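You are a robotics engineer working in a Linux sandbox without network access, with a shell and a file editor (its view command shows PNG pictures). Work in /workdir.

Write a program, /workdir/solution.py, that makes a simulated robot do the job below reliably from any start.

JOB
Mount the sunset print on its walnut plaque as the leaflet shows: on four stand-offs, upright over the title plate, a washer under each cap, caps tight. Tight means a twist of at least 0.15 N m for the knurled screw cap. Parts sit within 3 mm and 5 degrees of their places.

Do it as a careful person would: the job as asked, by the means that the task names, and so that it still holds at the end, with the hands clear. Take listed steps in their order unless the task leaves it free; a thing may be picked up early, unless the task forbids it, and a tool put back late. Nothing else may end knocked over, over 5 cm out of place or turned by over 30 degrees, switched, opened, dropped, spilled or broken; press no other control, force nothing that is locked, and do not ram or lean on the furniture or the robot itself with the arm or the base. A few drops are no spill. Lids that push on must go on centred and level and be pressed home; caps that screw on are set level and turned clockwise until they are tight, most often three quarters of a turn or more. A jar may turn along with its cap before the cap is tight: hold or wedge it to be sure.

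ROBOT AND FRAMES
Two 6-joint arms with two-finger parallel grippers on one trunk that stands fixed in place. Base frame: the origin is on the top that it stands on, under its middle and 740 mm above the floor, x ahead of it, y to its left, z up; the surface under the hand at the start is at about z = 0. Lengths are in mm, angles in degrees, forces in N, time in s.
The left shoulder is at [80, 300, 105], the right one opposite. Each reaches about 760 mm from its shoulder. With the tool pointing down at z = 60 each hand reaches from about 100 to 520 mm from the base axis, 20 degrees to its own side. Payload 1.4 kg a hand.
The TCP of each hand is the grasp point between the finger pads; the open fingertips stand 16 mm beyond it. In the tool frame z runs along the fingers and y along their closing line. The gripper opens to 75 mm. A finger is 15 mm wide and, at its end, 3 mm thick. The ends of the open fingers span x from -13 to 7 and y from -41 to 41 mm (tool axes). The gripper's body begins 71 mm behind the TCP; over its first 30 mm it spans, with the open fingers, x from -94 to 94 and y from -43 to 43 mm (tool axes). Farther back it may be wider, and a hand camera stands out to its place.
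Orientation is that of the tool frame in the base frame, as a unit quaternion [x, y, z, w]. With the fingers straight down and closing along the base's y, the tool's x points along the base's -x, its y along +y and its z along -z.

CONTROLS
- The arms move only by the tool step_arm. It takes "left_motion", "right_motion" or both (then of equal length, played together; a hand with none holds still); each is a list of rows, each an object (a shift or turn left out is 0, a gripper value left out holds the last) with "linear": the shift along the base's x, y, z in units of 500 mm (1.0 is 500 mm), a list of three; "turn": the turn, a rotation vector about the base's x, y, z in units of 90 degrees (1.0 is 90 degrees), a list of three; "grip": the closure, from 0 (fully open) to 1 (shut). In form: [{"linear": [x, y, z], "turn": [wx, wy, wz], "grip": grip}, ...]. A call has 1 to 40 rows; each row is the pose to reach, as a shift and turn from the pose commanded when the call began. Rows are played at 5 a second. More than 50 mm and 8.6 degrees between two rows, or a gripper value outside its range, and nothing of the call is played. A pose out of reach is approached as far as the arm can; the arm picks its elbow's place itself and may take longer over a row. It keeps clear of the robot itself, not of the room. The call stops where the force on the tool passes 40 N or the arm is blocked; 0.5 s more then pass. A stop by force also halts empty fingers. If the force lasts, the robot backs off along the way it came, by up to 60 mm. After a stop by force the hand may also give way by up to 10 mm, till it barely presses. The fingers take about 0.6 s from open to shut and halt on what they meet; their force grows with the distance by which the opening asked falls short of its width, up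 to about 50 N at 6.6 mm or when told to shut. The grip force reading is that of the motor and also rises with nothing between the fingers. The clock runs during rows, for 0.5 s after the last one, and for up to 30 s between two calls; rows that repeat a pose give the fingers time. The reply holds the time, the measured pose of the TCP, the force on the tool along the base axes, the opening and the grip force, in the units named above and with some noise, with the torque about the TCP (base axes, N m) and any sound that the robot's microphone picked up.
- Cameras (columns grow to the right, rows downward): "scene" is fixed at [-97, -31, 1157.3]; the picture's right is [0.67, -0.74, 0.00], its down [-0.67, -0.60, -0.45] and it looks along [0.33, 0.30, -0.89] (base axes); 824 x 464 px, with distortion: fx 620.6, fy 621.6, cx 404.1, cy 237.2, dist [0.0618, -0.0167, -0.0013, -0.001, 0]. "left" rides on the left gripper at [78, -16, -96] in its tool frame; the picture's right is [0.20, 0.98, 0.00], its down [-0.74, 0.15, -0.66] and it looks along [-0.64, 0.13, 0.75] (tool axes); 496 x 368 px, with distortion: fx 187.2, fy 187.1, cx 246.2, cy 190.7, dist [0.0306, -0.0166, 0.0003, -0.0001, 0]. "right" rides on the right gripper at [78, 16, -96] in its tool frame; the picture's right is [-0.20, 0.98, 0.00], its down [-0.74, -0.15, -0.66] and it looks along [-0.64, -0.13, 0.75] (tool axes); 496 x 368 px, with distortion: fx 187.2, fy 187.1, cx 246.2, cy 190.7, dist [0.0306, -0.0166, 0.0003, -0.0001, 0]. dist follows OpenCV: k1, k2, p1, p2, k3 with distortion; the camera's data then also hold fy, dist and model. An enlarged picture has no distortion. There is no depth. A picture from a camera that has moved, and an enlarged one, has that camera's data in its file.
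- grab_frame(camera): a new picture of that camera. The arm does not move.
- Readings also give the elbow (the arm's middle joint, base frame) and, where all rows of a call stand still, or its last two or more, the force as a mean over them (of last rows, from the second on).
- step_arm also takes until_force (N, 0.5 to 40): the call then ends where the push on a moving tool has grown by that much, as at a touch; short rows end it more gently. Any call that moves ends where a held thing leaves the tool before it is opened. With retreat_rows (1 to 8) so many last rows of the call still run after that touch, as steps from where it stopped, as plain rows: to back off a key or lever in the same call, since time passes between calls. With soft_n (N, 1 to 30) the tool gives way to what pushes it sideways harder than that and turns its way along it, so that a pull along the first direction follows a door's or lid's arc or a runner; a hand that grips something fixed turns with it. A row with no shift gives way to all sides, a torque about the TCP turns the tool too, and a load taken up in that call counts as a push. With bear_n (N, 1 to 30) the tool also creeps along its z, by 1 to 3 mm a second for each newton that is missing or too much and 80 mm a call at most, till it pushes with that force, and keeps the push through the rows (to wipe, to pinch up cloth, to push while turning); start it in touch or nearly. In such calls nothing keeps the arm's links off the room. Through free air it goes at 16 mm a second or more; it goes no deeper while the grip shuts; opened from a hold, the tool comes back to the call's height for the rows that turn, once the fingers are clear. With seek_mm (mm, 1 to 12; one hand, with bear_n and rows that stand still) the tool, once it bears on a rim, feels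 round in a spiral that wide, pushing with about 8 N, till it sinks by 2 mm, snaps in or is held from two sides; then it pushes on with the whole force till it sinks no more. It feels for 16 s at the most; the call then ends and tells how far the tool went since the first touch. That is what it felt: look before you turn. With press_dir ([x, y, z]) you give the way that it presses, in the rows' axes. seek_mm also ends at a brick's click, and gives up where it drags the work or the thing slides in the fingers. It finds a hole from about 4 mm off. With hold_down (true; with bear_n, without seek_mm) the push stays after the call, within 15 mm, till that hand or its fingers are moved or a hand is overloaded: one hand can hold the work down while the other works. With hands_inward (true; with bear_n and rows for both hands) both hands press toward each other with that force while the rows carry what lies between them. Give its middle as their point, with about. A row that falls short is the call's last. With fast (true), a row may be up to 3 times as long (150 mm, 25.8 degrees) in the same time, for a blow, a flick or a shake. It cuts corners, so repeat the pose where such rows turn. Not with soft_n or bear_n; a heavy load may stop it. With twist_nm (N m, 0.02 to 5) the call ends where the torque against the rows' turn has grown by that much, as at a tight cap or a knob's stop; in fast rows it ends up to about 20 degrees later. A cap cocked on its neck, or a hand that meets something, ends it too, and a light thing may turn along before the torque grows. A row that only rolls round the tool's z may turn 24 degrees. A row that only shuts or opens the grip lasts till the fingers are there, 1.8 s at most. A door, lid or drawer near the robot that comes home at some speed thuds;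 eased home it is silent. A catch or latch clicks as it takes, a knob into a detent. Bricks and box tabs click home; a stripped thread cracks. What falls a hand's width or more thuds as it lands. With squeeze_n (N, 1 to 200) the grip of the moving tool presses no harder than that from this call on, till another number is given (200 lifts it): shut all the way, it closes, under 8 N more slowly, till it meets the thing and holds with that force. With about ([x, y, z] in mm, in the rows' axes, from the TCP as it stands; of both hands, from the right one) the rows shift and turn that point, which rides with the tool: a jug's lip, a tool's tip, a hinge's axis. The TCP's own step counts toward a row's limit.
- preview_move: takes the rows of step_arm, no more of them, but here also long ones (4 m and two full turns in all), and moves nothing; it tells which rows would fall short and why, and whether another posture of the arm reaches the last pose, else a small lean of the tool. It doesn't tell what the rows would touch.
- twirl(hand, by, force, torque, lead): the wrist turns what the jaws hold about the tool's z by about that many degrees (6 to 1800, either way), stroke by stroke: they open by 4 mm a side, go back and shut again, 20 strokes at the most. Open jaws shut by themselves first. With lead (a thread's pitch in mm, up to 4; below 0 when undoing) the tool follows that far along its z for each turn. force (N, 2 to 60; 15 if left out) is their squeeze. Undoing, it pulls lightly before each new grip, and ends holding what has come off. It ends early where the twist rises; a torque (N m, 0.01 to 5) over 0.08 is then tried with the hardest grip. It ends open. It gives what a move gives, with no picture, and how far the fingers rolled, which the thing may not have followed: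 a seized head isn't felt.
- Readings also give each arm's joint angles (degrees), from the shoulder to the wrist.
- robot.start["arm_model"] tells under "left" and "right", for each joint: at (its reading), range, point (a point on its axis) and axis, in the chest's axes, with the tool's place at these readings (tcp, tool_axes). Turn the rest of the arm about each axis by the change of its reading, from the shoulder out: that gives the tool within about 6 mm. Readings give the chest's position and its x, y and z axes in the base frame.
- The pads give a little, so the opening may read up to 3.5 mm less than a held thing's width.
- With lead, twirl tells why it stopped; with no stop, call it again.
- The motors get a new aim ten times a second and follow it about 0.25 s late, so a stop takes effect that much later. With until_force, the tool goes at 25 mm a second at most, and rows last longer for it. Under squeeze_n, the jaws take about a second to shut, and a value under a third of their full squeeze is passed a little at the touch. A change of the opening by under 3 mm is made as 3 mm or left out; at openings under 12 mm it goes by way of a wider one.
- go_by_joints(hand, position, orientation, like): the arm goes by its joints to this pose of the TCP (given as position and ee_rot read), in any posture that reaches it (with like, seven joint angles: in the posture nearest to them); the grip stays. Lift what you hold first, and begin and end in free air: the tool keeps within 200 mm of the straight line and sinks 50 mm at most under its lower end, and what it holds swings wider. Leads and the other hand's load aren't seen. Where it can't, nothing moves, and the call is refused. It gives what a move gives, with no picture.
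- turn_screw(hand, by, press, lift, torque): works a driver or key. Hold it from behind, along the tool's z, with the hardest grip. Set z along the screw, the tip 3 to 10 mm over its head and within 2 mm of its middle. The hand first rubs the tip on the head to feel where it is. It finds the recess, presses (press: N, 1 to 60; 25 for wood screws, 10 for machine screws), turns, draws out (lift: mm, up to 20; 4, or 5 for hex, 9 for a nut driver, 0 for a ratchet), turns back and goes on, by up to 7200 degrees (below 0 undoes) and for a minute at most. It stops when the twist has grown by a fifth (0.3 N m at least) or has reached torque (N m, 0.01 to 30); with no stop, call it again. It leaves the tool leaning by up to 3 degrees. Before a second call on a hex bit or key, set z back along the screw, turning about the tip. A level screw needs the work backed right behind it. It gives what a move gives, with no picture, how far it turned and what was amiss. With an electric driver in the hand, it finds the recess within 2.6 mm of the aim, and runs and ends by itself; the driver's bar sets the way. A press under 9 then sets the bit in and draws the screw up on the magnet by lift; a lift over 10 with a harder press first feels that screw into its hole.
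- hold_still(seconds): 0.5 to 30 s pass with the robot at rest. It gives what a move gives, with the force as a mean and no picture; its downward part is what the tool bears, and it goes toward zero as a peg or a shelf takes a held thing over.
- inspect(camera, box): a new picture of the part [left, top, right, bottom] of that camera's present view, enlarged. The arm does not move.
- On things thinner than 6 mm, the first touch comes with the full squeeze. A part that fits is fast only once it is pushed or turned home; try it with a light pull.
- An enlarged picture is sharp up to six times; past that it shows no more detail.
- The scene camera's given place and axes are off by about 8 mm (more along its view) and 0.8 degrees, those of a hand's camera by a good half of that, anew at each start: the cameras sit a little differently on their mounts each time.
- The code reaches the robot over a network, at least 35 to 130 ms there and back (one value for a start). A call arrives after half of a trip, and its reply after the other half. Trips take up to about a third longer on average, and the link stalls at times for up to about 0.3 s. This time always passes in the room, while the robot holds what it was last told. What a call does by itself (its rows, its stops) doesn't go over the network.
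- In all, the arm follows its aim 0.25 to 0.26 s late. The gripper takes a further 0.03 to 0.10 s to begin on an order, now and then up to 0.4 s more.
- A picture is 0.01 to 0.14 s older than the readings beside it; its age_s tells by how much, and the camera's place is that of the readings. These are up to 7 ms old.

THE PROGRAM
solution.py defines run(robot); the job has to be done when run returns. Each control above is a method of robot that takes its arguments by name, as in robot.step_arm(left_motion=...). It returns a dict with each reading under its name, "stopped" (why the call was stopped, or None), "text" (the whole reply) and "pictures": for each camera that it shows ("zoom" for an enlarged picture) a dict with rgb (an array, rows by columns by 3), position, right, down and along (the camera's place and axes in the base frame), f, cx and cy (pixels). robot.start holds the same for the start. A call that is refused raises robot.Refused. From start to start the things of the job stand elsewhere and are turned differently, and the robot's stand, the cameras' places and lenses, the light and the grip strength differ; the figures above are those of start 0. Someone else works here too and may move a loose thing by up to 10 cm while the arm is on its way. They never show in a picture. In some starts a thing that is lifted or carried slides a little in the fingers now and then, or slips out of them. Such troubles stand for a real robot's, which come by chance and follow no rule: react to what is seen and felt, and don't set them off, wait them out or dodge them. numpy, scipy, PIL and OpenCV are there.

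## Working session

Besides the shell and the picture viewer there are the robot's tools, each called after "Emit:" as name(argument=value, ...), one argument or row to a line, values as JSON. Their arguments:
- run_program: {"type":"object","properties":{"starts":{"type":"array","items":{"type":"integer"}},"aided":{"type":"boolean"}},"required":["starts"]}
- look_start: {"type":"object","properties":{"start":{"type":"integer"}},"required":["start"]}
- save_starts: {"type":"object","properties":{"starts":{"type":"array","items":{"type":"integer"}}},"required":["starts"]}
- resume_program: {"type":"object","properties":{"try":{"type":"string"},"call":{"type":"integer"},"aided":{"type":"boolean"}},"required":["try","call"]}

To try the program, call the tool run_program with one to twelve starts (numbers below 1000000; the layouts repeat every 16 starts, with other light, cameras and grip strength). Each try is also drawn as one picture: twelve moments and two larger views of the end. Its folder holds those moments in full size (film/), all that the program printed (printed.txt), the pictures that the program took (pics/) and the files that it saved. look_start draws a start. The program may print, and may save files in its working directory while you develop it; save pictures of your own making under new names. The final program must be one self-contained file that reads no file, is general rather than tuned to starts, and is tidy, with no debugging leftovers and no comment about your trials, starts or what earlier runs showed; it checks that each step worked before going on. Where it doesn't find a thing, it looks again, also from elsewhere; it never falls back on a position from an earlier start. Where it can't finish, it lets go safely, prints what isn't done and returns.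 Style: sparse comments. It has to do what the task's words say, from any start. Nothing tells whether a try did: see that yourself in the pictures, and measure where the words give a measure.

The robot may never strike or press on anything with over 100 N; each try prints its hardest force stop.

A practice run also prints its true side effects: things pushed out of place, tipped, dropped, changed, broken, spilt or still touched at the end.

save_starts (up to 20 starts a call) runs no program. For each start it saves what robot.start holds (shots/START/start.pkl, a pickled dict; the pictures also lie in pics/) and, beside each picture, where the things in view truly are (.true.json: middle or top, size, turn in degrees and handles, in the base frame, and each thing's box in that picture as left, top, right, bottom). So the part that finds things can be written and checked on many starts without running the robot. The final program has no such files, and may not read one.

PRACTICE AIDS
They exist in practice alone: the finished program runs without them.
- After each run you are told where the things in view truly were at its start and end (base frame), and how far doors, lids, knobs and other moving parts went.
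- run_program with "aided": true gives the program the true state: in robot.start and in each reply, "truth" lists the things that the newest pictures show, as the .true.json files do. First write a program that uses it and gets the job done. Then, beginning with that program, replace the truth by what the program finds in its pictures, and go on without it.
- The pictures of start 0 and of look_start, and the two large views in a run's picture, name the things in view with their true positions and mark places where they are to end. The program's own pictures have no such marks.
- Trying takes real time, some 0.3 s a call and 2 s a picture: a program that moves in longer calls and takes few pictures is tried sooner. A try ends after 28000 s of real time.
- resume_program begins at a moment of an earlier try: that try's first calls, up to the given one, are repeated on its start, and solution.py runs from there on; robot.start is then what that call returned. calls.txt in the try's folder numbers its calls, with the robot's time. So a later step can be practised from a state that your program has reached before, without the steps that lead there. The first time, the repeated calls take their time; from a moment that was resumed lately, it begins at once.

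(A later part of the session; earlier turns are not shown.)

```bash
cd /workdir && cat src/hands.py
```

```text
PAD, TIPS, OPEN, LEAN = vec(-1., 0., 11.), vec((5., 0., 16.), (-5., 0., 16.), (-14.6, 0., 8.)), 40., 33.


class Hold:
    """A round part in the fingers: its middle in the tool frame, and the lean of the tool that sets it upright."""

    def __init__(self, kind, T):
        axis = T[:3, 2] * (-1 if kind is not CAP and T[2, 2] > 0 else 1)
        self.kind, self.middle, self.lean = kind, T[:3, 3], math.degrees(math.atan2(-axis[0], -axis[2]))
        self.taken, self.snags, self.depth, self.weight = self.held(), 0, 0., .35 * (kind is not WASHER)
        self.stud = None

    def held(self):
        return pose(down(0, self.lean).T, self.middle)

    def points(self):
        return app(self.held(), self.kind.hull())

    def foot(self):
        return app(self.held(), (0., 0., -self.kind.height / 2))

    def tool(self, foot, yaw, lean=None):
        """The tool's pose that puts the part's foot here."""
        R = down(yaw, self.lean if lean is None else lean)
        return pose(R, foot - R @ self.foot())

    def outlook(self, top, yaw):
        """A pose over this stud in which the part does not hide it from the camera."""
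        ahead = max(0., 18 - 20 * math.tan(math.radians(36 + self.lean)))
        return self.tool(top + rz(yaw) @ vec(ahead, 0., 20.), yaw)

    def measure(self, arm, view):
        """Finds in a picture how the part sits in the fingers. Tells whether it was made out."""
        arm.place(view)
        view = view.bare().covered(arm.hulls(), .2)
        view.T = arm.lens()
        best = first = track([view], self.kind.model, self.taken, doubt((2.5, 1., 1.), (.5, .7, .5)), (14, 14, 7, 3, 2), self.held())
        for tilt in (0., 22., -22., 45., -45.)[:0 if first.share() > .85 else 5 if self.kind is WASHER else 1]:
            fit = track([view], self.kind.model, self.held() @ pose(ry(tilt)), doubt((6., 2., 3.), (.5, 9., .5)), (40, 14, 7, 3, 2))
            best = max(best, fit, key=lambda f: f.share() + .1 * (f is first))
        if best.share() > .6:
            now = Hold(self.kind, best.T)
            self.middle, self.lean, self.taken = now.middle, now.lean, self.taken if best is first else now.taken
        print(f'    held {first.share():.2f} {best.share():.2f}', self.middle, f'{self.lean:.1f}')  #D
        return best.share() > .6

    def aim(self, arm, top):
        """Where the foot seems to be when it is on this stud's top; the pictures tell depth less well than direction."""
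        return top + self.depth * unit(top - (arm.tool() @ arm.lens())[:3, 3])


def grasps(part, ground):
    """Tool poses that would hold a part by its flanks, each with a cost."""
    flat = part.kind is WASHER
    for yaw in heading(part.axis) + np.arange(0., 360., 15.):
        ahead, across, up = part.axis @ rz(yaw)
        tilt, skew = -math.degrees(math.atan2(ahead, up)), max(0., abs(across) - .12) / .12
        for lean in ([0., 12., -12., 22., -22., LEAN, -LEAN, 42., -42.] + [tilt] * (10 < abs(tilt) < LEAN + 4)) * int(skew < 3):
            R = down(yaw, lean)
            p = part.middle + (2 * UP if flat else part.axis * (up > .5)) - R @ PAD
            lift = max(0., ground + (.2 if flat else 2.5) - (TIPS @ R.T + p)[:, 2].min())
            for extra in (0.,) if flat else (0., 3., 5.5):
                yield (lean / 24) ** 2 + ((lift + extra) / 3.5) ** 2 + skew ** 2, pose(R, p + UP * (lift + extra))


class Hardware:
    """Brings the small parts of one kind to the studs."""
    ENTERED = 4.4

    def __init__(self, scene, kind):
        self.scene, self.kind, self.studs, self.placed = scene, kind, [0, 1, 2, 3], []
        self.trying, self.failed = [], []

    def step(self):
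        """Does what comes next. Tells whether every stud has its part."""
        arm, self.trying = self.scene.holder(), []
        if self.placed:
            self.check(self.placed[0])
            self.placed.pop(0)
        elif arm is None:
            self.pick()
        else:
            _, k, yaw = self.seating(arm, arm.hold)
            arm.hold.snags += 1
            if k is None or arm.hold.snags > 3:
                self.set_down(arm)
            else:
                self.seat(arm, k, yaw)
                self.release(arm, k)
        return not self.studs and not self.placed

    def release(self, arm, k):
        self.studs.remove(k)
        self.scene.stack[k] += self.kind.height
        self.placed = [k] + [j for j in range(4) if j != k and self.kind is WASHER and not self.studs]
        self.let_go(arm)

    def recover(self):
        """A part that has left the fingers on its way to a stud is looked for on that stud first."""
        self.failed, self.trying, arm = self.failed + self.trying, [], self.scene.holder()
        if arm and arm.width < self.kind.radius and arm.hold.stud in self.studs:
            self.release(arm, arm.hold.stud)
        self.scene.recover()

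    def again(self, arm, p, yaw):
        """A cost for going back to where something went wrong, most of all in the same way."""
        return sum(1. + 2. * (a is arm and abs(wrap(y - yaw)) < 40) for a, q, y in self.failed if math.dist(q[:2], p[:2]) < 15)

    def give_up(self):
        if arm := self.scene.holder():
            self.set_down(arm)

    def seating(self, arm, hold):
        """The cheapest way to put a part that is held like this on a stud: cost, stud and yaw."""
        scene, best = self.scene, (np.inf, None, None)
        for k in self.studs * int(-LEAN - 4 < hold.lean < 26 and self.floor(hold) < STUDS[0, 2] - 4.2):
            top = scene.stud(k)
            scene.furnish(arm, top, idle=False)
            for yaw in range(0, 360, 15):
                tools = [hold.tool(vec(*top[:2], self.drop(hold, k)), yaw), hold.outlook(top, yaw)]
                if (q := arm.solve(tools[0])) is not None:
                    cost = .4 - .4 * math.cos(math.radians(yaw - heading(scene.plaque.pose()[:3, 3] - top)))
                    cost += (hold.lean / 24) ** 2 + abs(abs(q[5]) - 65) / 90 + self.again(arm, top, yaw) / 2
                    if cost < best[0]:
                        best = min(best, (cost + scene.strain(arm, tools, OPEN), k, yaw), key=lambda b: b[0])
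        return best

    def floor(self, hold):
        """How low the part's foot may go. A fingertip that touched a corner of the loose print would make it flip."""
        tips = ((TIPS - hold.foot()) @ down(0, hold.lean).T)[:, 2].min()
        return (PLAQUE[2] if self.kind is BARREL else SEAT[2]) + 2.3 - tips

    def drop(self, hold, k):
        """The height of the part's foot at which it is let go."""
        return 46.5 if self.kind is CAP else max(self.scene.stack[k] + 4.5, self.floor(hold))

    def plan(self, parts, arms):
        """The cheapest grasp of one of these parts, counting what must follow: cost, arm, part and tool pose."""
        scene, best, seats = self.scene, (np.inf, None, None, None), {}
        for part, arm in itertools.product(parts, arms):
            in_the_way = any(math.dist(part.middle[:2], scene.stud(k)[:2]) < 15 for k in self.studs)
            for cost, T in sorted(grasps(part, scene.support(part.middle)), key=lambda g: g[0]):
                q = arm.solve(T)
                if arm.chain.room(q) < 3:
                    continue
                cost += np.abs(q - arm.q).max() / 150 + 1.5 * self.again(arm, part.middle, facing(T)) - 6 * in_the_way
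                if cost > best[0]:
                    continue
                hold = Hold(self.kind, inv(T) @ along(part.axis, part.middle))
                if (key := (arm, round(hold.lean / 3))) not in seats:
                    seats[key] = min(self.seating(arm, hold)[0], 4.5 + max(0., abs(hold.lean) - LEAN) / 8)
                if (cost := cost + seats[key]) < best[0]:
                    scene.furnish(arm, part.middle, idle=False)
                    cost += scene.strain(arm, [arm.over(T, h) for h in (0, 12, 25)], OPEN)
                    best = min(best, (cost, arm, part, T), key=lambda b: b[0])
        return best

    def above(self, arm, T):
        """Joint angles from which to look at a grasp before making it."""
        self.scene.furnish(arm)
        goals = [q for h in (45, 35, 25) if (q := leaning(arm, arm.over(T, h))) is not None]
        return max(goals, key=lambda q: min(6., self.scene.room.clearance(arm, [q], OPEN)[0]), default=None)

    def pick(self):
        scene = self.scene
        parts = [part for part in scene.parts if part.kind is self.kind and part.votes[self.kind] > .45]
        cost, arm, part, T = self.plan(parts, scene.arms)
        if part is None:
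            parts = [part for part in scene.parts if not part.examined and (part.kind is WASHER) == (self.kind is WASHER)]
            cost, arm, part, T = self.plan(parts, scene.arms)
        if part is None:
            scene.search()
            raise Setback(f'no {self.kind.name} can be seen and reached')
        print('pick', self.kind.name, arm.side, part.middle, f'{cost:.1f} of {len(parts)}')  #D
        scene.park(scene.other(arm))
        for _ in range(3):
            self.trying = [(arm, part.middle, facing(T))]
            scene.travel(arm, self.above(arm, T), OPEN)
            if not self.examine(arm, part):
                return
            before, T = T, self.plan([part], [arm])[3]
            if T is None:
                raise Setback('a part cannot be grasped')
            if stride(T, before) < 30:
                break
        arm.slide(arm.over(T, 22), within=2.5)
        arm.slide(T, within=1.5)
        arm.grip(0., 6, squeeze_n=45)
        print(f'  shut {arm.width:.1f}', gap(arm.tool(), T), arm.force)  #D
        if abs(arm.width + 1 - 2 * self.kind.radius) > 2.5:
            arm.grip(OPEN)
            raise Setback('the fingers missed the ' + self.kind.name)
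        held = inv(arm.tool()) @ along(part.axis, part.middle)
        arm.hold = Hold(self.kind, shifted(held, (0., -held[1, 3], 0.)))
        scene.parts.remove(part)
        arm.rise(45.)

    def examine(self, arm, part):
        """Takes a close look at where and how a part lies. Tells whether it is of the right kind."""
        scene, kind = self.scene, self.kind
        wide = arm.look()
        for thing in scene.things:
            scene.follow(thing, wide)
        close, best = arm.zoom(part.middle, 75), None
        top, rest = part.middle + UP * kind.height / 2, scene.resting(part.middle)
        for px in rounds(close, top, 34)[:2] + [close.project(top)]:
            fit = examine(close, px, rest, [BARREL, CAP] if kind is BARREL else [kind])
            best = fit if best is None or fit.worth > best.worth else best
            if best.worth > .8:
                break
        print(f'  seen {best.kind.name} {best.worth:.2f}', best.T[:3, 3] - part.middle, best.T[:3, 2])  #D
        arm.robot.stash('examine', close, T=best.T, kind=best.kind.name)  #D
        if best.worth < .6:
            if best.worth < .35 or self.again(arm, part.middle, 0.):
                scene.parts.remove(part)
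            scene.list_parts([wide])
            raise Setback(f'the {kind.name} cannot be made out where it was')
        part.middle, part.axis, part.weight = best.T[:3, 3], best.T[:3, 2], 9.
        part.votes, part.examined = {best.kind: 9.}, True
        if best.kind is not CAP and part.axis[2] < 0:
            part.axis = -part.axis
        scene.list_parts([wide])
        return best.kind is kind

    def spots(self, arm):
        """Free places on the table, those handiest for the arm at the plaque first."""
        scene = self.scene
        scene.furnish()
        middle = scene.plaque.pose()[:3, 3]
        near = min(scene.arms, key=lambda a: np.linalg.norm(a.chain.base - middle))
        P = Map(16, (90, 560), (-500, 800)).xy.reshape(-1, 2)
        free = scene.room.distance(np.pad(P, ((0, 0), (0, 2))) + (0, 0, 2, 0))
        cost = sum((np.maximum(np.abs(np.linalg.norm(P - a.chain.base[:2], axis=1) - 300) - 110, 0) / 40) ** 2 for a in (near, arm))
        cost += np.linalg.norm(P - arm.tool()[:2, 3], axis=1) / 300 + np.maximum(70 - free, 0) / 10
        return P[np.argsort(cost + 99 * (free < 30))[:60:3]]

    def set_down(self, arm):
        """Stands the held part on the table as upright as can be, to take it again in a better way."""
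        scene, hold, best = self.scene, arm.hold, (np.inf, None, None)
        for n, spot in enumerate(self.spots(arm)):
            scene.furnish(arm, idle=False)
            for yaw, lean in itertools.product(range(0, 360, 30), {np.clip(hold.lean, -m, m) for m in (22., LEAN, 42.)}):
                R = down(yaw, lean)
                low = min((hold.points() @ R.T)[:, 2].min() - 1., (TIPS @ R.T)[:, 2].min() - 1.5)
                T = pose(R, vec(*(spot - (R @ hold.middle)[:2]), -low))
                if (cost := n / 6 + ((hold.lean - lean) / 14) ** 2) < best[0]:
                    cost += scene.strain(arm, [T, shifted(T, 30 * UP)], OPEN)
                    best = min(best, (cost, T, hold.lean - lean), key=lambda b: b[0])
        _, T, tilt = best
        if T is None:
            raise Setback('there is no room to set a part down')
        print('set down', app(T, hold.middle), tilt)  #D
        scene.travel(arm, self.above(arm, T))
        arm.slide(shifted(T, 12 * UP), within=2.)
        arm.slide(T, within=1.5)
        part = Part(app(arm.tool(), hold.middle))
        part.middle[2], part.votes = self.kind.height / 2, {self.kind: 9.}
        self.let_go(arm)
        scene.parts.append(part)

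    def let_go(self, arm):
        arm.hold = None
        arm.grip(OPEN, 3)
        arm.rise(45.)

    def sight(self, arm, k):
        """Looks at the stud and the held part. Tells whether the part was made out."""
        if arm.width < self.kind.radius:
            raise Setback(f'the {self.kind.name} has left the fingers')
        close = self.scene.sight(arm, k)
        seen = arm.hold.measure(arm, close)
        arm.robot.stash('sight', close, H=arm.hold.held(), kind=self.kind.name, k=k, stack=list(self.scene.stack), mounted=self.scene.mounted, plaque=self.scene.plaque.pose())  #D
        print('    miss', arm.misses(arm.hold.foot()[None], self.scene.stud(k))[0])  #D
        return seen

    def seat(self, arm, k, yaw):
        scene, hold, lean = self.scene, arm.hold, arm.hold.lean
        print('seat', k, yaw, f'{hold.lean:.1f}')  #D
        self.trying, hold.stud = [(arm, scene.stud(k), yaw)], k
        scene.travel(arm, arm.solve(hold.outlook(scene.stud(k), yaw)))
        self.sight(arm, k)
        depths = [0.]
        for aside in vec((0, 0, 0), (0, 0, 0), (0, 1.3, 0), (0, -1.3, 0), (1.3, 0, 0), (-1.3, 0, 0)) @ rz(-yaw):
            if abs(hold.lean - lean) > 7:
                raise Setback(f'the {self.kind.name} has turned in the fingers')
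            arm.slide(hold.tool(scene.stud(k) + 5 * UP, yaw), within=2.)
            for _ in range(3):
                arm.line_up(hold.foot()[None], hold.aim(arm, scene.stud(k)) + aside, 4.5, .45)
                self.sight(arm, k)
                if np.linalg.norm(arm.misses(hold.foot()[None], hold.aim(arm, scene.stud(k)) + aside)[0, :2]) < .6:
                    break
            if self.thread(arm, k, depths):
                if app(arm.tool(), hold.foot())[2] > self.drop(hold, k) + 2:
                    arm.slide(hold.tool(vec(*scene.stud(k)[:2], self.drop(hold, k)), yaw), 6.)
                return
            arm.dip(hold.foot(), scene.stud(k)[2] + 7.)
        raise Setback(f'the {self.kind.name} does not go on the stud')

    def thread(self, arm, k, depths):
        """Lowers the part, and tells whether the stud has gone into it. depths: how far down it seemed in the tries before."""
        hold, lean, top = arm.hold, arm.hold.lean, STUDS[k, 2]
        enough = min(self.ENTERED + max(-1.2, min(depths)), top - self.floor(hold) - .8)
        for depth in (5.5, 8.):
            arm.dip(hold.foot(), max(hold.aim(arm, self.scene.stud(k))[2] - depth, self.floor(hold)), top + 1.5)
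            felt = top - app(arm.tool(), hold.foot())[2]
            known = self.sight(arm, k)
            seen = self.scene.stud(k) - app(arm.tool(), hold.foot())
            print(f'  dip {felt:.1f}', seen, arm.aim - arm.q, arm.force)  #D
            if abs(hold.lean - lean) > 12 or self.kind is WASHER and not known:
                return False
            if (felt + seen[2]) / 2 > enough:
                return np.linalg.norm(seen[:2]) < 3
            if (felt + seen[2]) / 2 < enough - 1.8 and self.kind is WASHER:
                break
        if abs(hold.lean - lean) < 4:
            depths.append(seen[2])
            hold.depth += .7 * (np.clip(1.2 * seen[2], -3., 3.) - hold.depth)
        return False

    def height(self, arm, k, close, z, play):
        """How high the middle of the part on this stud is, about z; None if the picture shows no such part."""
        T = pose(p=vec(*self.scene.stud(k)[:2], z))
        fit = track([close], self.kind.model, T, doubt(play, 1.), (20, 10, 5, 2))
        arm.robot.stash('check', close, T=fit.T, kind=self.kind.name)  #D
        print(f'  check {fit.share():.2f} {fit.hits()} z {fit.T[2, 3]:.1f}', gap(fit.T, T))  #D
        return fit.T[2, 3] if fit.share() > .5 and np.linalg.norm(gap(fit.T, T)[:2]) < 4 else None

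    def check(self, k):
        """Makes sure that the part rests on its stud, if need be from several places."""
        scene, z = self.scene, self.scene.stack[k] - self.kind.height / 2
        for arm in scene.arms:
            if math.dist(arm.tool()[:3, 3], scene.stud(k)) < 70:
                if self.height(arm, k, arm.zoom(scene.stud(k), 75), z, (1.5, 1.5, .7)):
                    return
        for _ in range(2):
            arm = scene.regard(scene.arms, scene.stud(k)[None], 165.)
            if self.height(arm, k, scene.sight(arm, k), z, (1., 1., .7)):
                return
        self.missing(arm, k, z - self.kind.height / 2)

    def missing(self, arm, k, stack):
        """Searches for a part that should be on this stud; it may be leaning against it."""
        self.studs.append(k)
        self.scene.stack[k], self.placed = stack, []
        self.scene.search([arm])
        if all(math.dist(part.middle[:2], self.scene.stud(k)[:2]) > 15 for part in self.scene.parts):
            self.scene.parts.append(part := Part(self.scene.stud(k) - UP))
            part.votes = {self.kind: 1.}
        raise Setback(f'the {self.kind.name} is not on its stud')
```

```bash
cd /workdir && cat src/caps.py src/job.py
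```

```text
class Caps(Hardware):
    """Sets the caps on the studs and screws them down."""
    ENTERED, START, HOME, THREAD, FIRM = 2.4, 52.6, 49., 1340., .36

    def __init__(self, scene):
        super().__init__(scene, CAP)
        self.turned, self.first, self.stalls, self.tried = 0., None, 0, []

    def release(self, arm, k):
        self.turned, self.first, self.stalls, self.tried = 0., None, 0, []
        self.scene.stack[k] = self.START - CAP.height / 2
        super().release(arm, k)

    def around(self, k, yaw, lean=0., z=51.5):
        R = down(yaw, lean)
        return pose(R, vec(*self.scene.stud(k)[:2], z) - R @ PAD)

    def arc(self, arm, k, lean):
        """The longest run of yaws, clockwise, through which this arm can turn the cap."""
        self.scene.furnish(arm, self.scene.stud(k), idle=False)
        best, run, roll = [], [], None
        for yaw in range(720, 0, -10):
            T = self.around(k, yaw, lean)
            if self.scene.strain(arm, [T], OPEN, 4.) > 1.2:
                run = []
                continue
            roll, last = arm.solve(T)[5], roll
            run = (run if run and abs(roll - last) < 40 else []) + [yaw]
            best = max(best, run, key=len)
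        spare = max(0, len(best) - 21) // 2
        return best[spare:spare + 21]

    def swing(self, arm, k, lean, start, end, z, pace, **options):
        """Turns the hand about the stud."""
        yaws = np.linspace(start, end, int(abs(end - start) / 2.5) + 2)
        arm.follow([arm.solve(self.around(k, yaw, lean, z)) for yaw in yaws], pace, **options)

    def stroke(self, arm, k, lean, start, end):
        """Grips the cap, turns it and goes back: fast with a grip that would slip, near the end slowly. Tells whether it is tight."""
        slow = self.turned + start - end > self.THREAD - 250
        arm.grip(0., 5, squeeze_n=200 if slow else 35)
        if abs(arm.width + 1 - 2 * CAP.radius) > 3:
            raise Setback('the fingers missed the cap')
        try:
            self.swing(arm, k, lean, start, end, 50., 34. if slow else 85., twist_nm=.2, fast=not slow)
            resisted = arm.torque[2] > .2
        except Stopped:
            resisted = True
        turned = (start - facing(arm.tool()) + 30) % 360 - 30
        print(f'  stroke {slow} {resisted} w {arm.width:.1f} turned {turned:.0f} of {self.turned:.0f}', arm.aim - arm.q, arm.force, arm.torque, app(arm.tool(), PAD) - self.scene.stud(k))  #D
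        self.turned += turned
        tight = resisted and arm.width > CAP.radius and self.withstands(arm, k, lean, start - turned)
        arm.grip(OPEN, 3)
        if resisted:
            arm.settle()
        self.swing(arm, k, lean, start - turned, start, 51.5, 85., fast=True)
        return tight

    def withstands(self, arm, k, lean, yaw):
        """Twists on in small steps with the hardest grip, till the wrist bears well over the twist that is asked or the fingers slip."""
        arm.grip(0., 2, squeeze_n=200)
        most, self.stalls = 0., self.stalls + 1
        for ahead in range(2, 21, 2):
            arm.follow([arm.solve(self.around(k, yaw - ahead, lean, 50.))])
            print(f'   twist {ahead} {wrap(yaw - facing(arm.tool())):.1f} {arm.torque[2]:.2f}')  #D
            most = max(most, arm.torque[2])
            if most > self.FIRM or ahead > 5 and arm.torque[2] < max(.13, most - .08):
                break
        return most > max(.23, self.FIRM - .04 * self.stalls)

    def level(self, arm, k):
        z = self.height(arm, k, self.scene.sight(arm, k), self.START - 3.6 * min(1., self.turned / self.THREAD), (.6, .6, 3.))
        self.first = self.first or z
        return z

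    def check(self, k):
        """Turns the cap until it is tight and has come down."""
        scene = self.scene
        ways = [(arm, lean, self.arc(arm, k, lean)) for arm in scene.arms for lean in (0., 12., -12.)]
        arm, lean, yaws = max(ways, key=lambda w: min(len(w[2]), 15) - abs(w[1]) / 3 - 2 * (w[0] in scene.parked) - 4 * self.tried.count(w[:2]))
        self.tried.append((arm, lean))
        print('tighten', k, arm.side, lean, yaws[:1], len(yaws))  #D
        if len(yaws) < 4:
            raise Setback('there is no room to turn a cap')
        scene.park(scene.other(arm))
        scene.travel(arm, leaning(arm, self.around(k, yaws[0], lean, 85.)), OPEN)
        seen, self.first = self.level(arm, k), self.first
        for z in (66., 51.5):
            arm.slide(self.around(k, yaws[0], lean, z), 6., within=1.5)
        if self.level(arm, k) is None and seen is None:
            self.missing(arm, k, SEAT[2] + WASHER.height)
        for n in itertools.count(1):
            if self.turned > 2 * self.THREAD or n > 40:
                raise Setback('a cap does not get tight')
            tight = self.stroke(arm, k, lean, yaws[0], yaws[-1])
            if tight or n % 4 == 0:
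                z = self.level(arm, k)
                if tight and z and (z < self.first - 2 or z < self.HOME + 1.5):
                    break
            arm.slide(self.around(k, yaws[0], lean), within=2.)
        scene.stack[k] = self.HOME + CAP.height / 2
        arm.rise(30.)


class Survey:
    """Finds the plaque, the print, the board and the small parts."""

    def __init__(self, scene):
        self.scene, self.todo = scene, list(scene.arms)

    def step(self):
        scene = self.scene
        if self.todo:
            scene.survey(self.todo[0])
            scene.park(self.todo.pop(0))
            return False
        if not (scene.plaque.known and scene.print.known):
            scene.search()
            raise Setback('the plaque or the print is not to be seen')
        scene.rest = shifted(scene.print.pose(), -PRINT[2] * UP)
        view = scene.overhead.look()
        for thing in sorted(scene.things, key=lambda thing: -thing.known * thing.shown(view)):
            if thing.known:
                fit = thing.watch(view)
                print('  overhead', thing.top, scene.belief.x[thing.at], fit and (round(fit.share(), 2), int(fit.hits())))  #D
        print('  parts', [(p.kind.name[0], *p.middle[:2].round().astype(int).tolist(), round(float(max(p.votes.values())), 1)) for p in scene.parts], 'wall', scene.room.wall)  #D
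        return True

    def recover(self):
        self.scene.recover()

    def give_up(self):
        pass


def carry_out(stage, setbacks=10):
    """Runs a stage to its end. Gives the last setback if it cannot be finished."""
    trouble, last = False, 'too many tries'
    for _ in range(60):
        try:
            if trouble:
                trouble = False
                stage.recover()
            stage.scene.robot.checkpoint(type(stage).__name__, STATE)  #D
            if stage.step():
                return None
        except (Setback, stage.scene.robot.Refused) as why:
            trouble, last, setbacks = True, why, setbacks - 1
            print('SETBACK', why, traceback.extract_tb(why.__traceback__)[1:][-3:] and [f.name for f in traceback.extract_tb(why.__traceback__)[1:]])  #D
            if setbacks < 0:
                break
    return last


def finish(scene, stages):
    global STATE  #D
    STATE = scene, stages  #D
    while stages and not (why := carry_out(stages[0][1])):
        stages.pop(0)
        if len(stages) < UNTIL: return  #D
    if stages:
        print(f'Not done: {", ".join(name for name, _ in stages)} ({why}).')
        with contextlib.suppress(Setback, scene.robot.Refused):
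            stages[0][1].recover()
        with contextlib.suppress(Setback, scene.robot.Refused):
            stages[0][1].give_up()
    for arm in scene.arms:
        with contextlib.suppress(Setback, scene.robot.Refused):
            scene.lift(arm)
            scene.park(arm)


def run(robot):
    scene = Scene(robot)
    finish(scene, [('finding the parts', Survey(scene)), ('the stand-offs', Hardware(scene, BARREL)),
                   ('the print', Mounting(scene)), ('the washers', Hardware(scene, WASHER)), ('the caps', Caps(scene))])
```

```bash
cd /workdir && cat src/scene.py
```

```text
class Overhead:
    """The fixed camera."""

    def __init__(self, robot, belief, arms):
        self.robot, self.belief, self.arms = robot, belief, arms
        self.at = belief.add(np.zeros(6), np.r_[[9.] * 3, [.8] * 3])
        self.given = View(robot.start['pictures']['scene'])

    def camera(self, view=None, x=None):
        return moved(self.given.T, (self.belief.x if x is None else x)[self.at])

    def shake(self, view):
        return np.r_[[.1] * 3, [.005] * 3]

    def place(self, view):
        view.T = self.camera()

    def picture(self, name, **args):
        pic, = getattr(self.robot, name)(camera='scene', **args)['pictures'].values()
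        view = View(pic, self.given.gain)
        view.source = self
        self.place(view)
        return view.covered([hull for arm in self.arms for hull in arm_hulls(arm, arm.q, arm.width)])

    def look(self):
        return self.picture('grab_frame')

    def zoom(self, point, span):
        return self.picture('inspect', box=self.given.box(app(inv(self.camera()), point), span))


class Part:
    """A small part as last seen: its middle, and how often and how well it has shown as each kind."""

    def __init__(self, middle):
        self.middle, self.axis, self.votes, self.weight = middle, UP, {}, 0.
        self.examined = False

    @property
    def kind(self):
        return max(self.votes, key=self.votes.get)

    def post(self):
        leans = abs(self.axis[2]) < .97
        return *self.middle[:2], 11. + 3 * leans, self.middle[2] + max(self.kind.height / 2, 11 * leans)


class Scene:
    """Both arms, and what they have seen."""

    def __init__(self, robot):
        self.robot, self.belief, self.room = robot, Belief(), Room()
        self.left, self.right = self.arms = [Arm(robot, side, self.belief) for side in ('left', 'right')]
        self.overhead = Overhead(robot, self.belief, self.arms)
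        self.plaque = Thing(self.belief, self.plaque_model, self.plaque_pattern, 0., PLAQUE[2])
        self.board = Thing(self.belief, board_model, board_pattern, 0., BOARD[2])
        self.print = Thing(self.belief, print_model, print_pattern, PRINT[2], PRINT[2])
        self.things = [self.plaque, self.board, self.print]
        self.stack, self.mounted, self.rest, self.stray = [PLAQUE[2]] * 4, False, None, None
        self.parts, self.views, self.parked = [], {arm: [arm.wide] for arm in self.arms}, set()
        self.searches = 0
        self.chart()

    def plaque_model(self, eye, view):
        return plaque_model(eye, view, self.stack, self.mounted)

    def plaque_pattern(self, P):
        return plaque_pattern(P, self.mounted)

    def other(self, arm):
        return self.right if arm is self.left else self.left

    def holder(self):
        return next((arm for arm in self.arms if arm.hold), None)

    def stud(self, k):
        return app(self.plaque.pose(), STUDS[k])

    def pins(self):
        return app(self.board.pose(), [(x, y, 0.) for x in (-78, -26, 26, 78) for y in (-58, 58)])

    def stacks(self):
        """The posts that the parts on the studs make."""
        return [(*self.stud(k)[:2], 11., z) for k, z in enumerate(self.stack) if z > PLAQUE[2]]

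    def furnish(self, arm=None, spare=None, idle=True):
        """Tells the room what stands in it, but for what stands at the spare place."""
        blocks, posts = [], [(*a.chain.base[:2], 50., 450.) for a in self.arms if a is not arm]
        if self.plaque.known:
            blocks.append((self.plaque.pose(), PLAQUE, -1.))
            posts += [(*self.stud(k)[:2], 3., STUDS[k, 2]) for k in range(4)] + self.stacks()
        if self.mounted:
            blocks.append((self.plaque.pose() @ pose(p=SEAT), PRINT - UP, -1.))
        if self.board.known:
            blocks.append((self.board.pose(), BOARD, -1.))
            posts += [(*p[:2], 3., 21.) for p in self.pins()]
        if self.rest is not None:
            blocks.append((self.rest, REST + (3., 3., 0.), -1.))
        if self.print.known and self.print in self.things:
            blocks.append((self.print.pose(), PRINT, -1.))
        if self.stray is not None:
            level = pose(rz(heading(self.stray[:3, 0])), (*self.stray[:2, 3], 0.))
            blocks.append((level, vec(*PRINT[:2], app(self.stray, SHEET)[:, 2].max()), -1.))
        posts += [part.post() for part in self.parts]
        other = self.other(arm)
        self.room.balls = arm_balls(other, other.q, other.hold) if arm and idle else []
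        self.room.blocks = blocks
        self.room.posts = [p for p in posts if spare is None or math.dist(p[:2], spare[:2]) > 5]

    def hand_room(self, arm, berth=0.):
        """Furnishes the room for a hand that may touch the print, and keeps this berth from the stand-offs."""
        self.furnish(arm, idle=False)
        self.room.blocks = [block for block in self.room.blocks if block[1][0] != PRINT[0]]
        self.room.posts += [(x, y, r + berth, z + berth / 2) for x, y, r, z in self.stacks()]

    def chart(self):
        self.furnish()
        self.room.chart([view for views in self.views.values() for view in views])

    def support(self, p):
        """The height of what lies under this point."""
        self.furnish()
        return max([size[2] for T, size, _ in self.room.blocks if within(app(inv(T), p), size)], default=0.)

    def strain(self, arm, tools, width, least=1.):
        """A cost for coming near to joint limits and things in these poses; infinite if they can't be taken."""
        path = []
        for T in tools:
            path.append(arm.solve(T))
            if arm.chain.room(path[-1]) < 3:
                return np.inf
        room, clear = min(map(arm.chain.room, path)), self.room.clearance(arm, path, width).min()
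        return np.inf if clear < least else (max(0., 9 - room) / 5) ** 2 + (max(0., 7 - clear) / 4) ** 2

    def travel(self, arm, goal, width=None):
        width = arm.width if width is None else width
        self.furnish(arm)
        path = None if goal is None else self.room.route(arm, arm.q, goal, max(width, arm.width))
        if path is None:
            raise Setback('no clear path')
        self.parked.discard(arm)
        arm.follow(path, **({} if arm.hold else {'grip': width}))
        if np.abs(arm.q - goal).max() > 4:
            print('  astray', arm.q - goal)  #D
            arm.settle()
            arm.follow([goal])

    def park(self, arm):
        """Folds the arm away to its own side."""
        away = -arm.chain.sign
        for bearing in (75., 50., 25., 0.) * (arm not in self.parked):
            goal = vec(bearing * away, -10., 98., 80., 0., 60. * away)
            self.furnish(arm)
            if self.room.clearance(arm, [goal], arm.width, arm.hold)[0] > 20 * (bearing > 0):
                self.travel(arm, goal)
                self.parked.add(arm)
                break

    def survey(self, arm, bearings=(5, -25, -55, 0, 32, 60), reach=330):
        """Sweeps the hand's camera over the table, from the middle outward as far as the wall allows."""
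        away, views = -arm.chain.sign, []
        for bearing in bearings:
            if bearing:
                bearing *= away
                goal = leaning(arm, pose(down(bearing - 90 * away, -25), rz(bearing) @ vec(reach, 0, 40) + arm.chain.base))
                self.furnish(arm)
                width = arm.width if arm.hold else 0.
                if goal is None or self.room.clearance(arm, [goal], width, arm.hold)[0] < 12:
                    continue
                self.travel(arm, goal, width)
                views.append(arm.look())
            if bearing * away >= 0 and len(views) > 1:
                self.take_in(arm, views)
        self.take_in(arm, views)
        self.list_parts(views)
        self.chart()
        return views

    def search(self, arms=None):
        """Surveys the table again, each time from other places."""
        self.searches += 1
        print('search', self.searches)  #D
        aside, reach = ((0, 330), (12, 270), (-12, 390))[self.searches % 3]
        for arm in self.arms:
            self.lift(arm)
        views = []
        for arm in arms or self.arms:
            self.park(self.other(arm))
            views += self.survey(arm, [bearing + aside for bearing in (5, -25, -55, 32, 60)], reach)
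        return views

    def vantage(self, arms, points, distance):
        """A new place from which a hand's camera looks down on these points, best from this far: cost, arm and joint angles."""
        best = np.inf, None, None
        for arm in arms:
            other, view, eye = self.other(arm), arm.wide.bare(), (arm.tool() @ arm.lens())[:3, 3]
            hulls = arm_hulls(other, other.q, other.width) if other.hold else []
            self.furnish(arm, idle=other.hold)
            for far, above, lean in itertools.product((1., .8, 1.3, 1.7, 2.2), (19., 30.), range(-80, 41, 15)):
                spot = app(arm.lens(), far * distance * rx(above) @ UP)
                own = 4 * abs(math.log(far)) + ((lean + 41 - above) / 32) ** 2 + above / 30 + .7 * (arm in self.parked)
                for yaw in range(0, 360, 20) if own < best[0] else ():
                    T = pose(down(yaw, lean), points.mean(0)) @ pose(p=-spot)
                    q, view.T = arm.solve(T), T @ arm.lens()
                    if arm.chain.room(q) > 6:
                        cost = own + np.abs(q - arm.q).max() / 150 + 3 * math.exp(-(math.dist(view.T[:3, 3], eye) / 70) ** 2)
                        if cost < best[0] and self.room.clearance(arm, [q], arm.width)[0] > 15:
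                            shown = view.covered(hulls + [app(T, hull) for hull in hand_hulls(arm.width)]).clear(view.project(points))
                            best = min(best, (cost + 6 * (1 - shown.mean()), arm, q), key=lambda b: b[0])
        return best

    def regard(self, arms, points, distance):
        """Takes a hand to such a place, and gives its arm."""
        _, arm, goal = self.vantage(arms, points, distance)
        if arm is None:
            raise Blind('there is no place to look from')
        print('  regard', arm.side, f'{_:.1f}', ((arm.tool(goal) @ arm.lens())[:3, 3] - points.mean(0)).round())  #D
        if not self.other(arm).hold:
            self.park(self.other(arm))
        self.travel(arm, goal)
        return arm

    def find_plaque(self, arm):
        if not self.plaque.find([self.overhead.look(), arm.wide]):
            self.search([a for a in self.arms if not isinstance(a.hold, Sheet)])

    def sight(self, arm, k):
        """Learns where the hand stands to this stud. Gives a close picture of the stud."""
        before = self.stud(k)
        self.belief.loosen(self.plaque.at, NUDGE)
        wide, close = arm.look(), arm.zoom(before - 6 * UP, 90)
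        fit = self.follow(self.plaque, wide, close)
        print('    plaque', fit and (round(fit.share(), 2), int(fit.hits())), self.stud(k) - before, self.belief.x[arm.at[21:]])  #D
        if fit is None:
            arm.robot.stash('lost', wide, plaque=self.plaque.pose(), stack=list(self.stack), mounted=self.mounted)  #D
            self.find_plaque(arm)
        if fit is None or np.linalg.norm(self.stud(k) - before) > 8:
            raise Setback('the plaque is not where it was')
        arm.place(close)
        return close

    def lift(self, arm):
        """Takes a hand that is down among the things out of them."""
        if arm not in self.parked and arm.tool()[2, 3] < 70:
            if not arm.hold and arm.width > 16:
                arm.grip(max(arm.width, OPEN), 3)
            arm.rise(35.)

    def recover(self):
        """Lifts the hands clear after a setback, and looks for a part that has left the fingers."""
        for arm in self.arms:
            lost = isinstance(arm.hold, Hold) and arm.width < arm.hold.kind.radius
            if lost:
                arm.hold = None
            self.lift(arm)
            if lost:
                self.search([arm])

    def take_in(self, arm, views):
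        fresh = [view for view in views if view not in self.views[arm]]
        if len(self.views[arm]) == 1:
            arm.find_fingers(self.views[arm] + views)
        self.views[arm] += fresh
        for thing in self.things:
            if thing.known:
                for view in sorted(fresh, key=thing.shown, reverse=True):
                    self.follow(thing, view)
            elif fresh:
                thing.find(views)
        self.chart()

    def follow(self, thing, view, close=None):
        """Learns from a picture where a thing lies, also if it has been moved. Gives the fit or None."""
        view.source.place(view)
        fit = thing.watch(view, close)
        if fit is None and thing.shown(view) > 45:
            before = thing.pose()  #D
            thing.find([view])
            print('  sought anew', thing.top, gap(thing.pose(), before))  #D
            return thing.watch(view, close, .42 if close else .55)
        return fit

    def list_parts(self, views):
        """Adds the loose parts that these pictures show."""
        for view in views:
            view.source.place(view)
            view = view.covered([np.r_[r * circle(8) + (x, y, PLAQUE[2]), r * circle(8) + (x, y, z)]
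                                 for x, y, r, z in self.stacks()])
            for kind, px, score, weight, _ in discs(view):
                top = view.on_plane(px, 17.)
                middle = view.on_plane(px, self.ground(kind, top) + kind.height) - UP * kind.height / 2
                on_base = any(within(middle - arm.chain.base, vec(45., 105.)) for arm in self.arms)
                if score < .7 or on_base or middle[0] > self.room.front(middle[1]) + 10:
                    continue
                part = next((p for p in self.parts if np.linalg.norm((p.middle - middle)[:2]) < 15), None)
                if part is None:
                    self.parts.append(part := Part(middle))
                part.votes[kind] = part.votes.get(kind, 0.) + score ** 4 * math.sqrt(weight)
                if weight * score > part.weight:
                    part.middle, part.weight = middle, weight * score
        self.parts = [part for part in self.parts if max(part.votes.values()) > .2]

    def ground(self, kind, p):
        """The height at which a part would stand here."""
        pinned = kind is WASHER and self.board.known and np.linalg.norm((self.pins() - p)[:, :2], axis=1).min() < 9
        return 17. if pinned else self.support(p)

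    def resting(self, p):
        """Tells how high the middle of a part lies here, by its kind and axis: on a pin, on what is under it, or leaning."""
        upright = {kind: self.ground(kind, p) for kind in (BARREL, WASHER, CAP)}
        lowest = min(self.support(p + 5 * d) for d in circle(6))
        return lambda kind, axis: (upright[kind] if abs(axis[2]) > .95 else lowest) + kind.level(axis)
```

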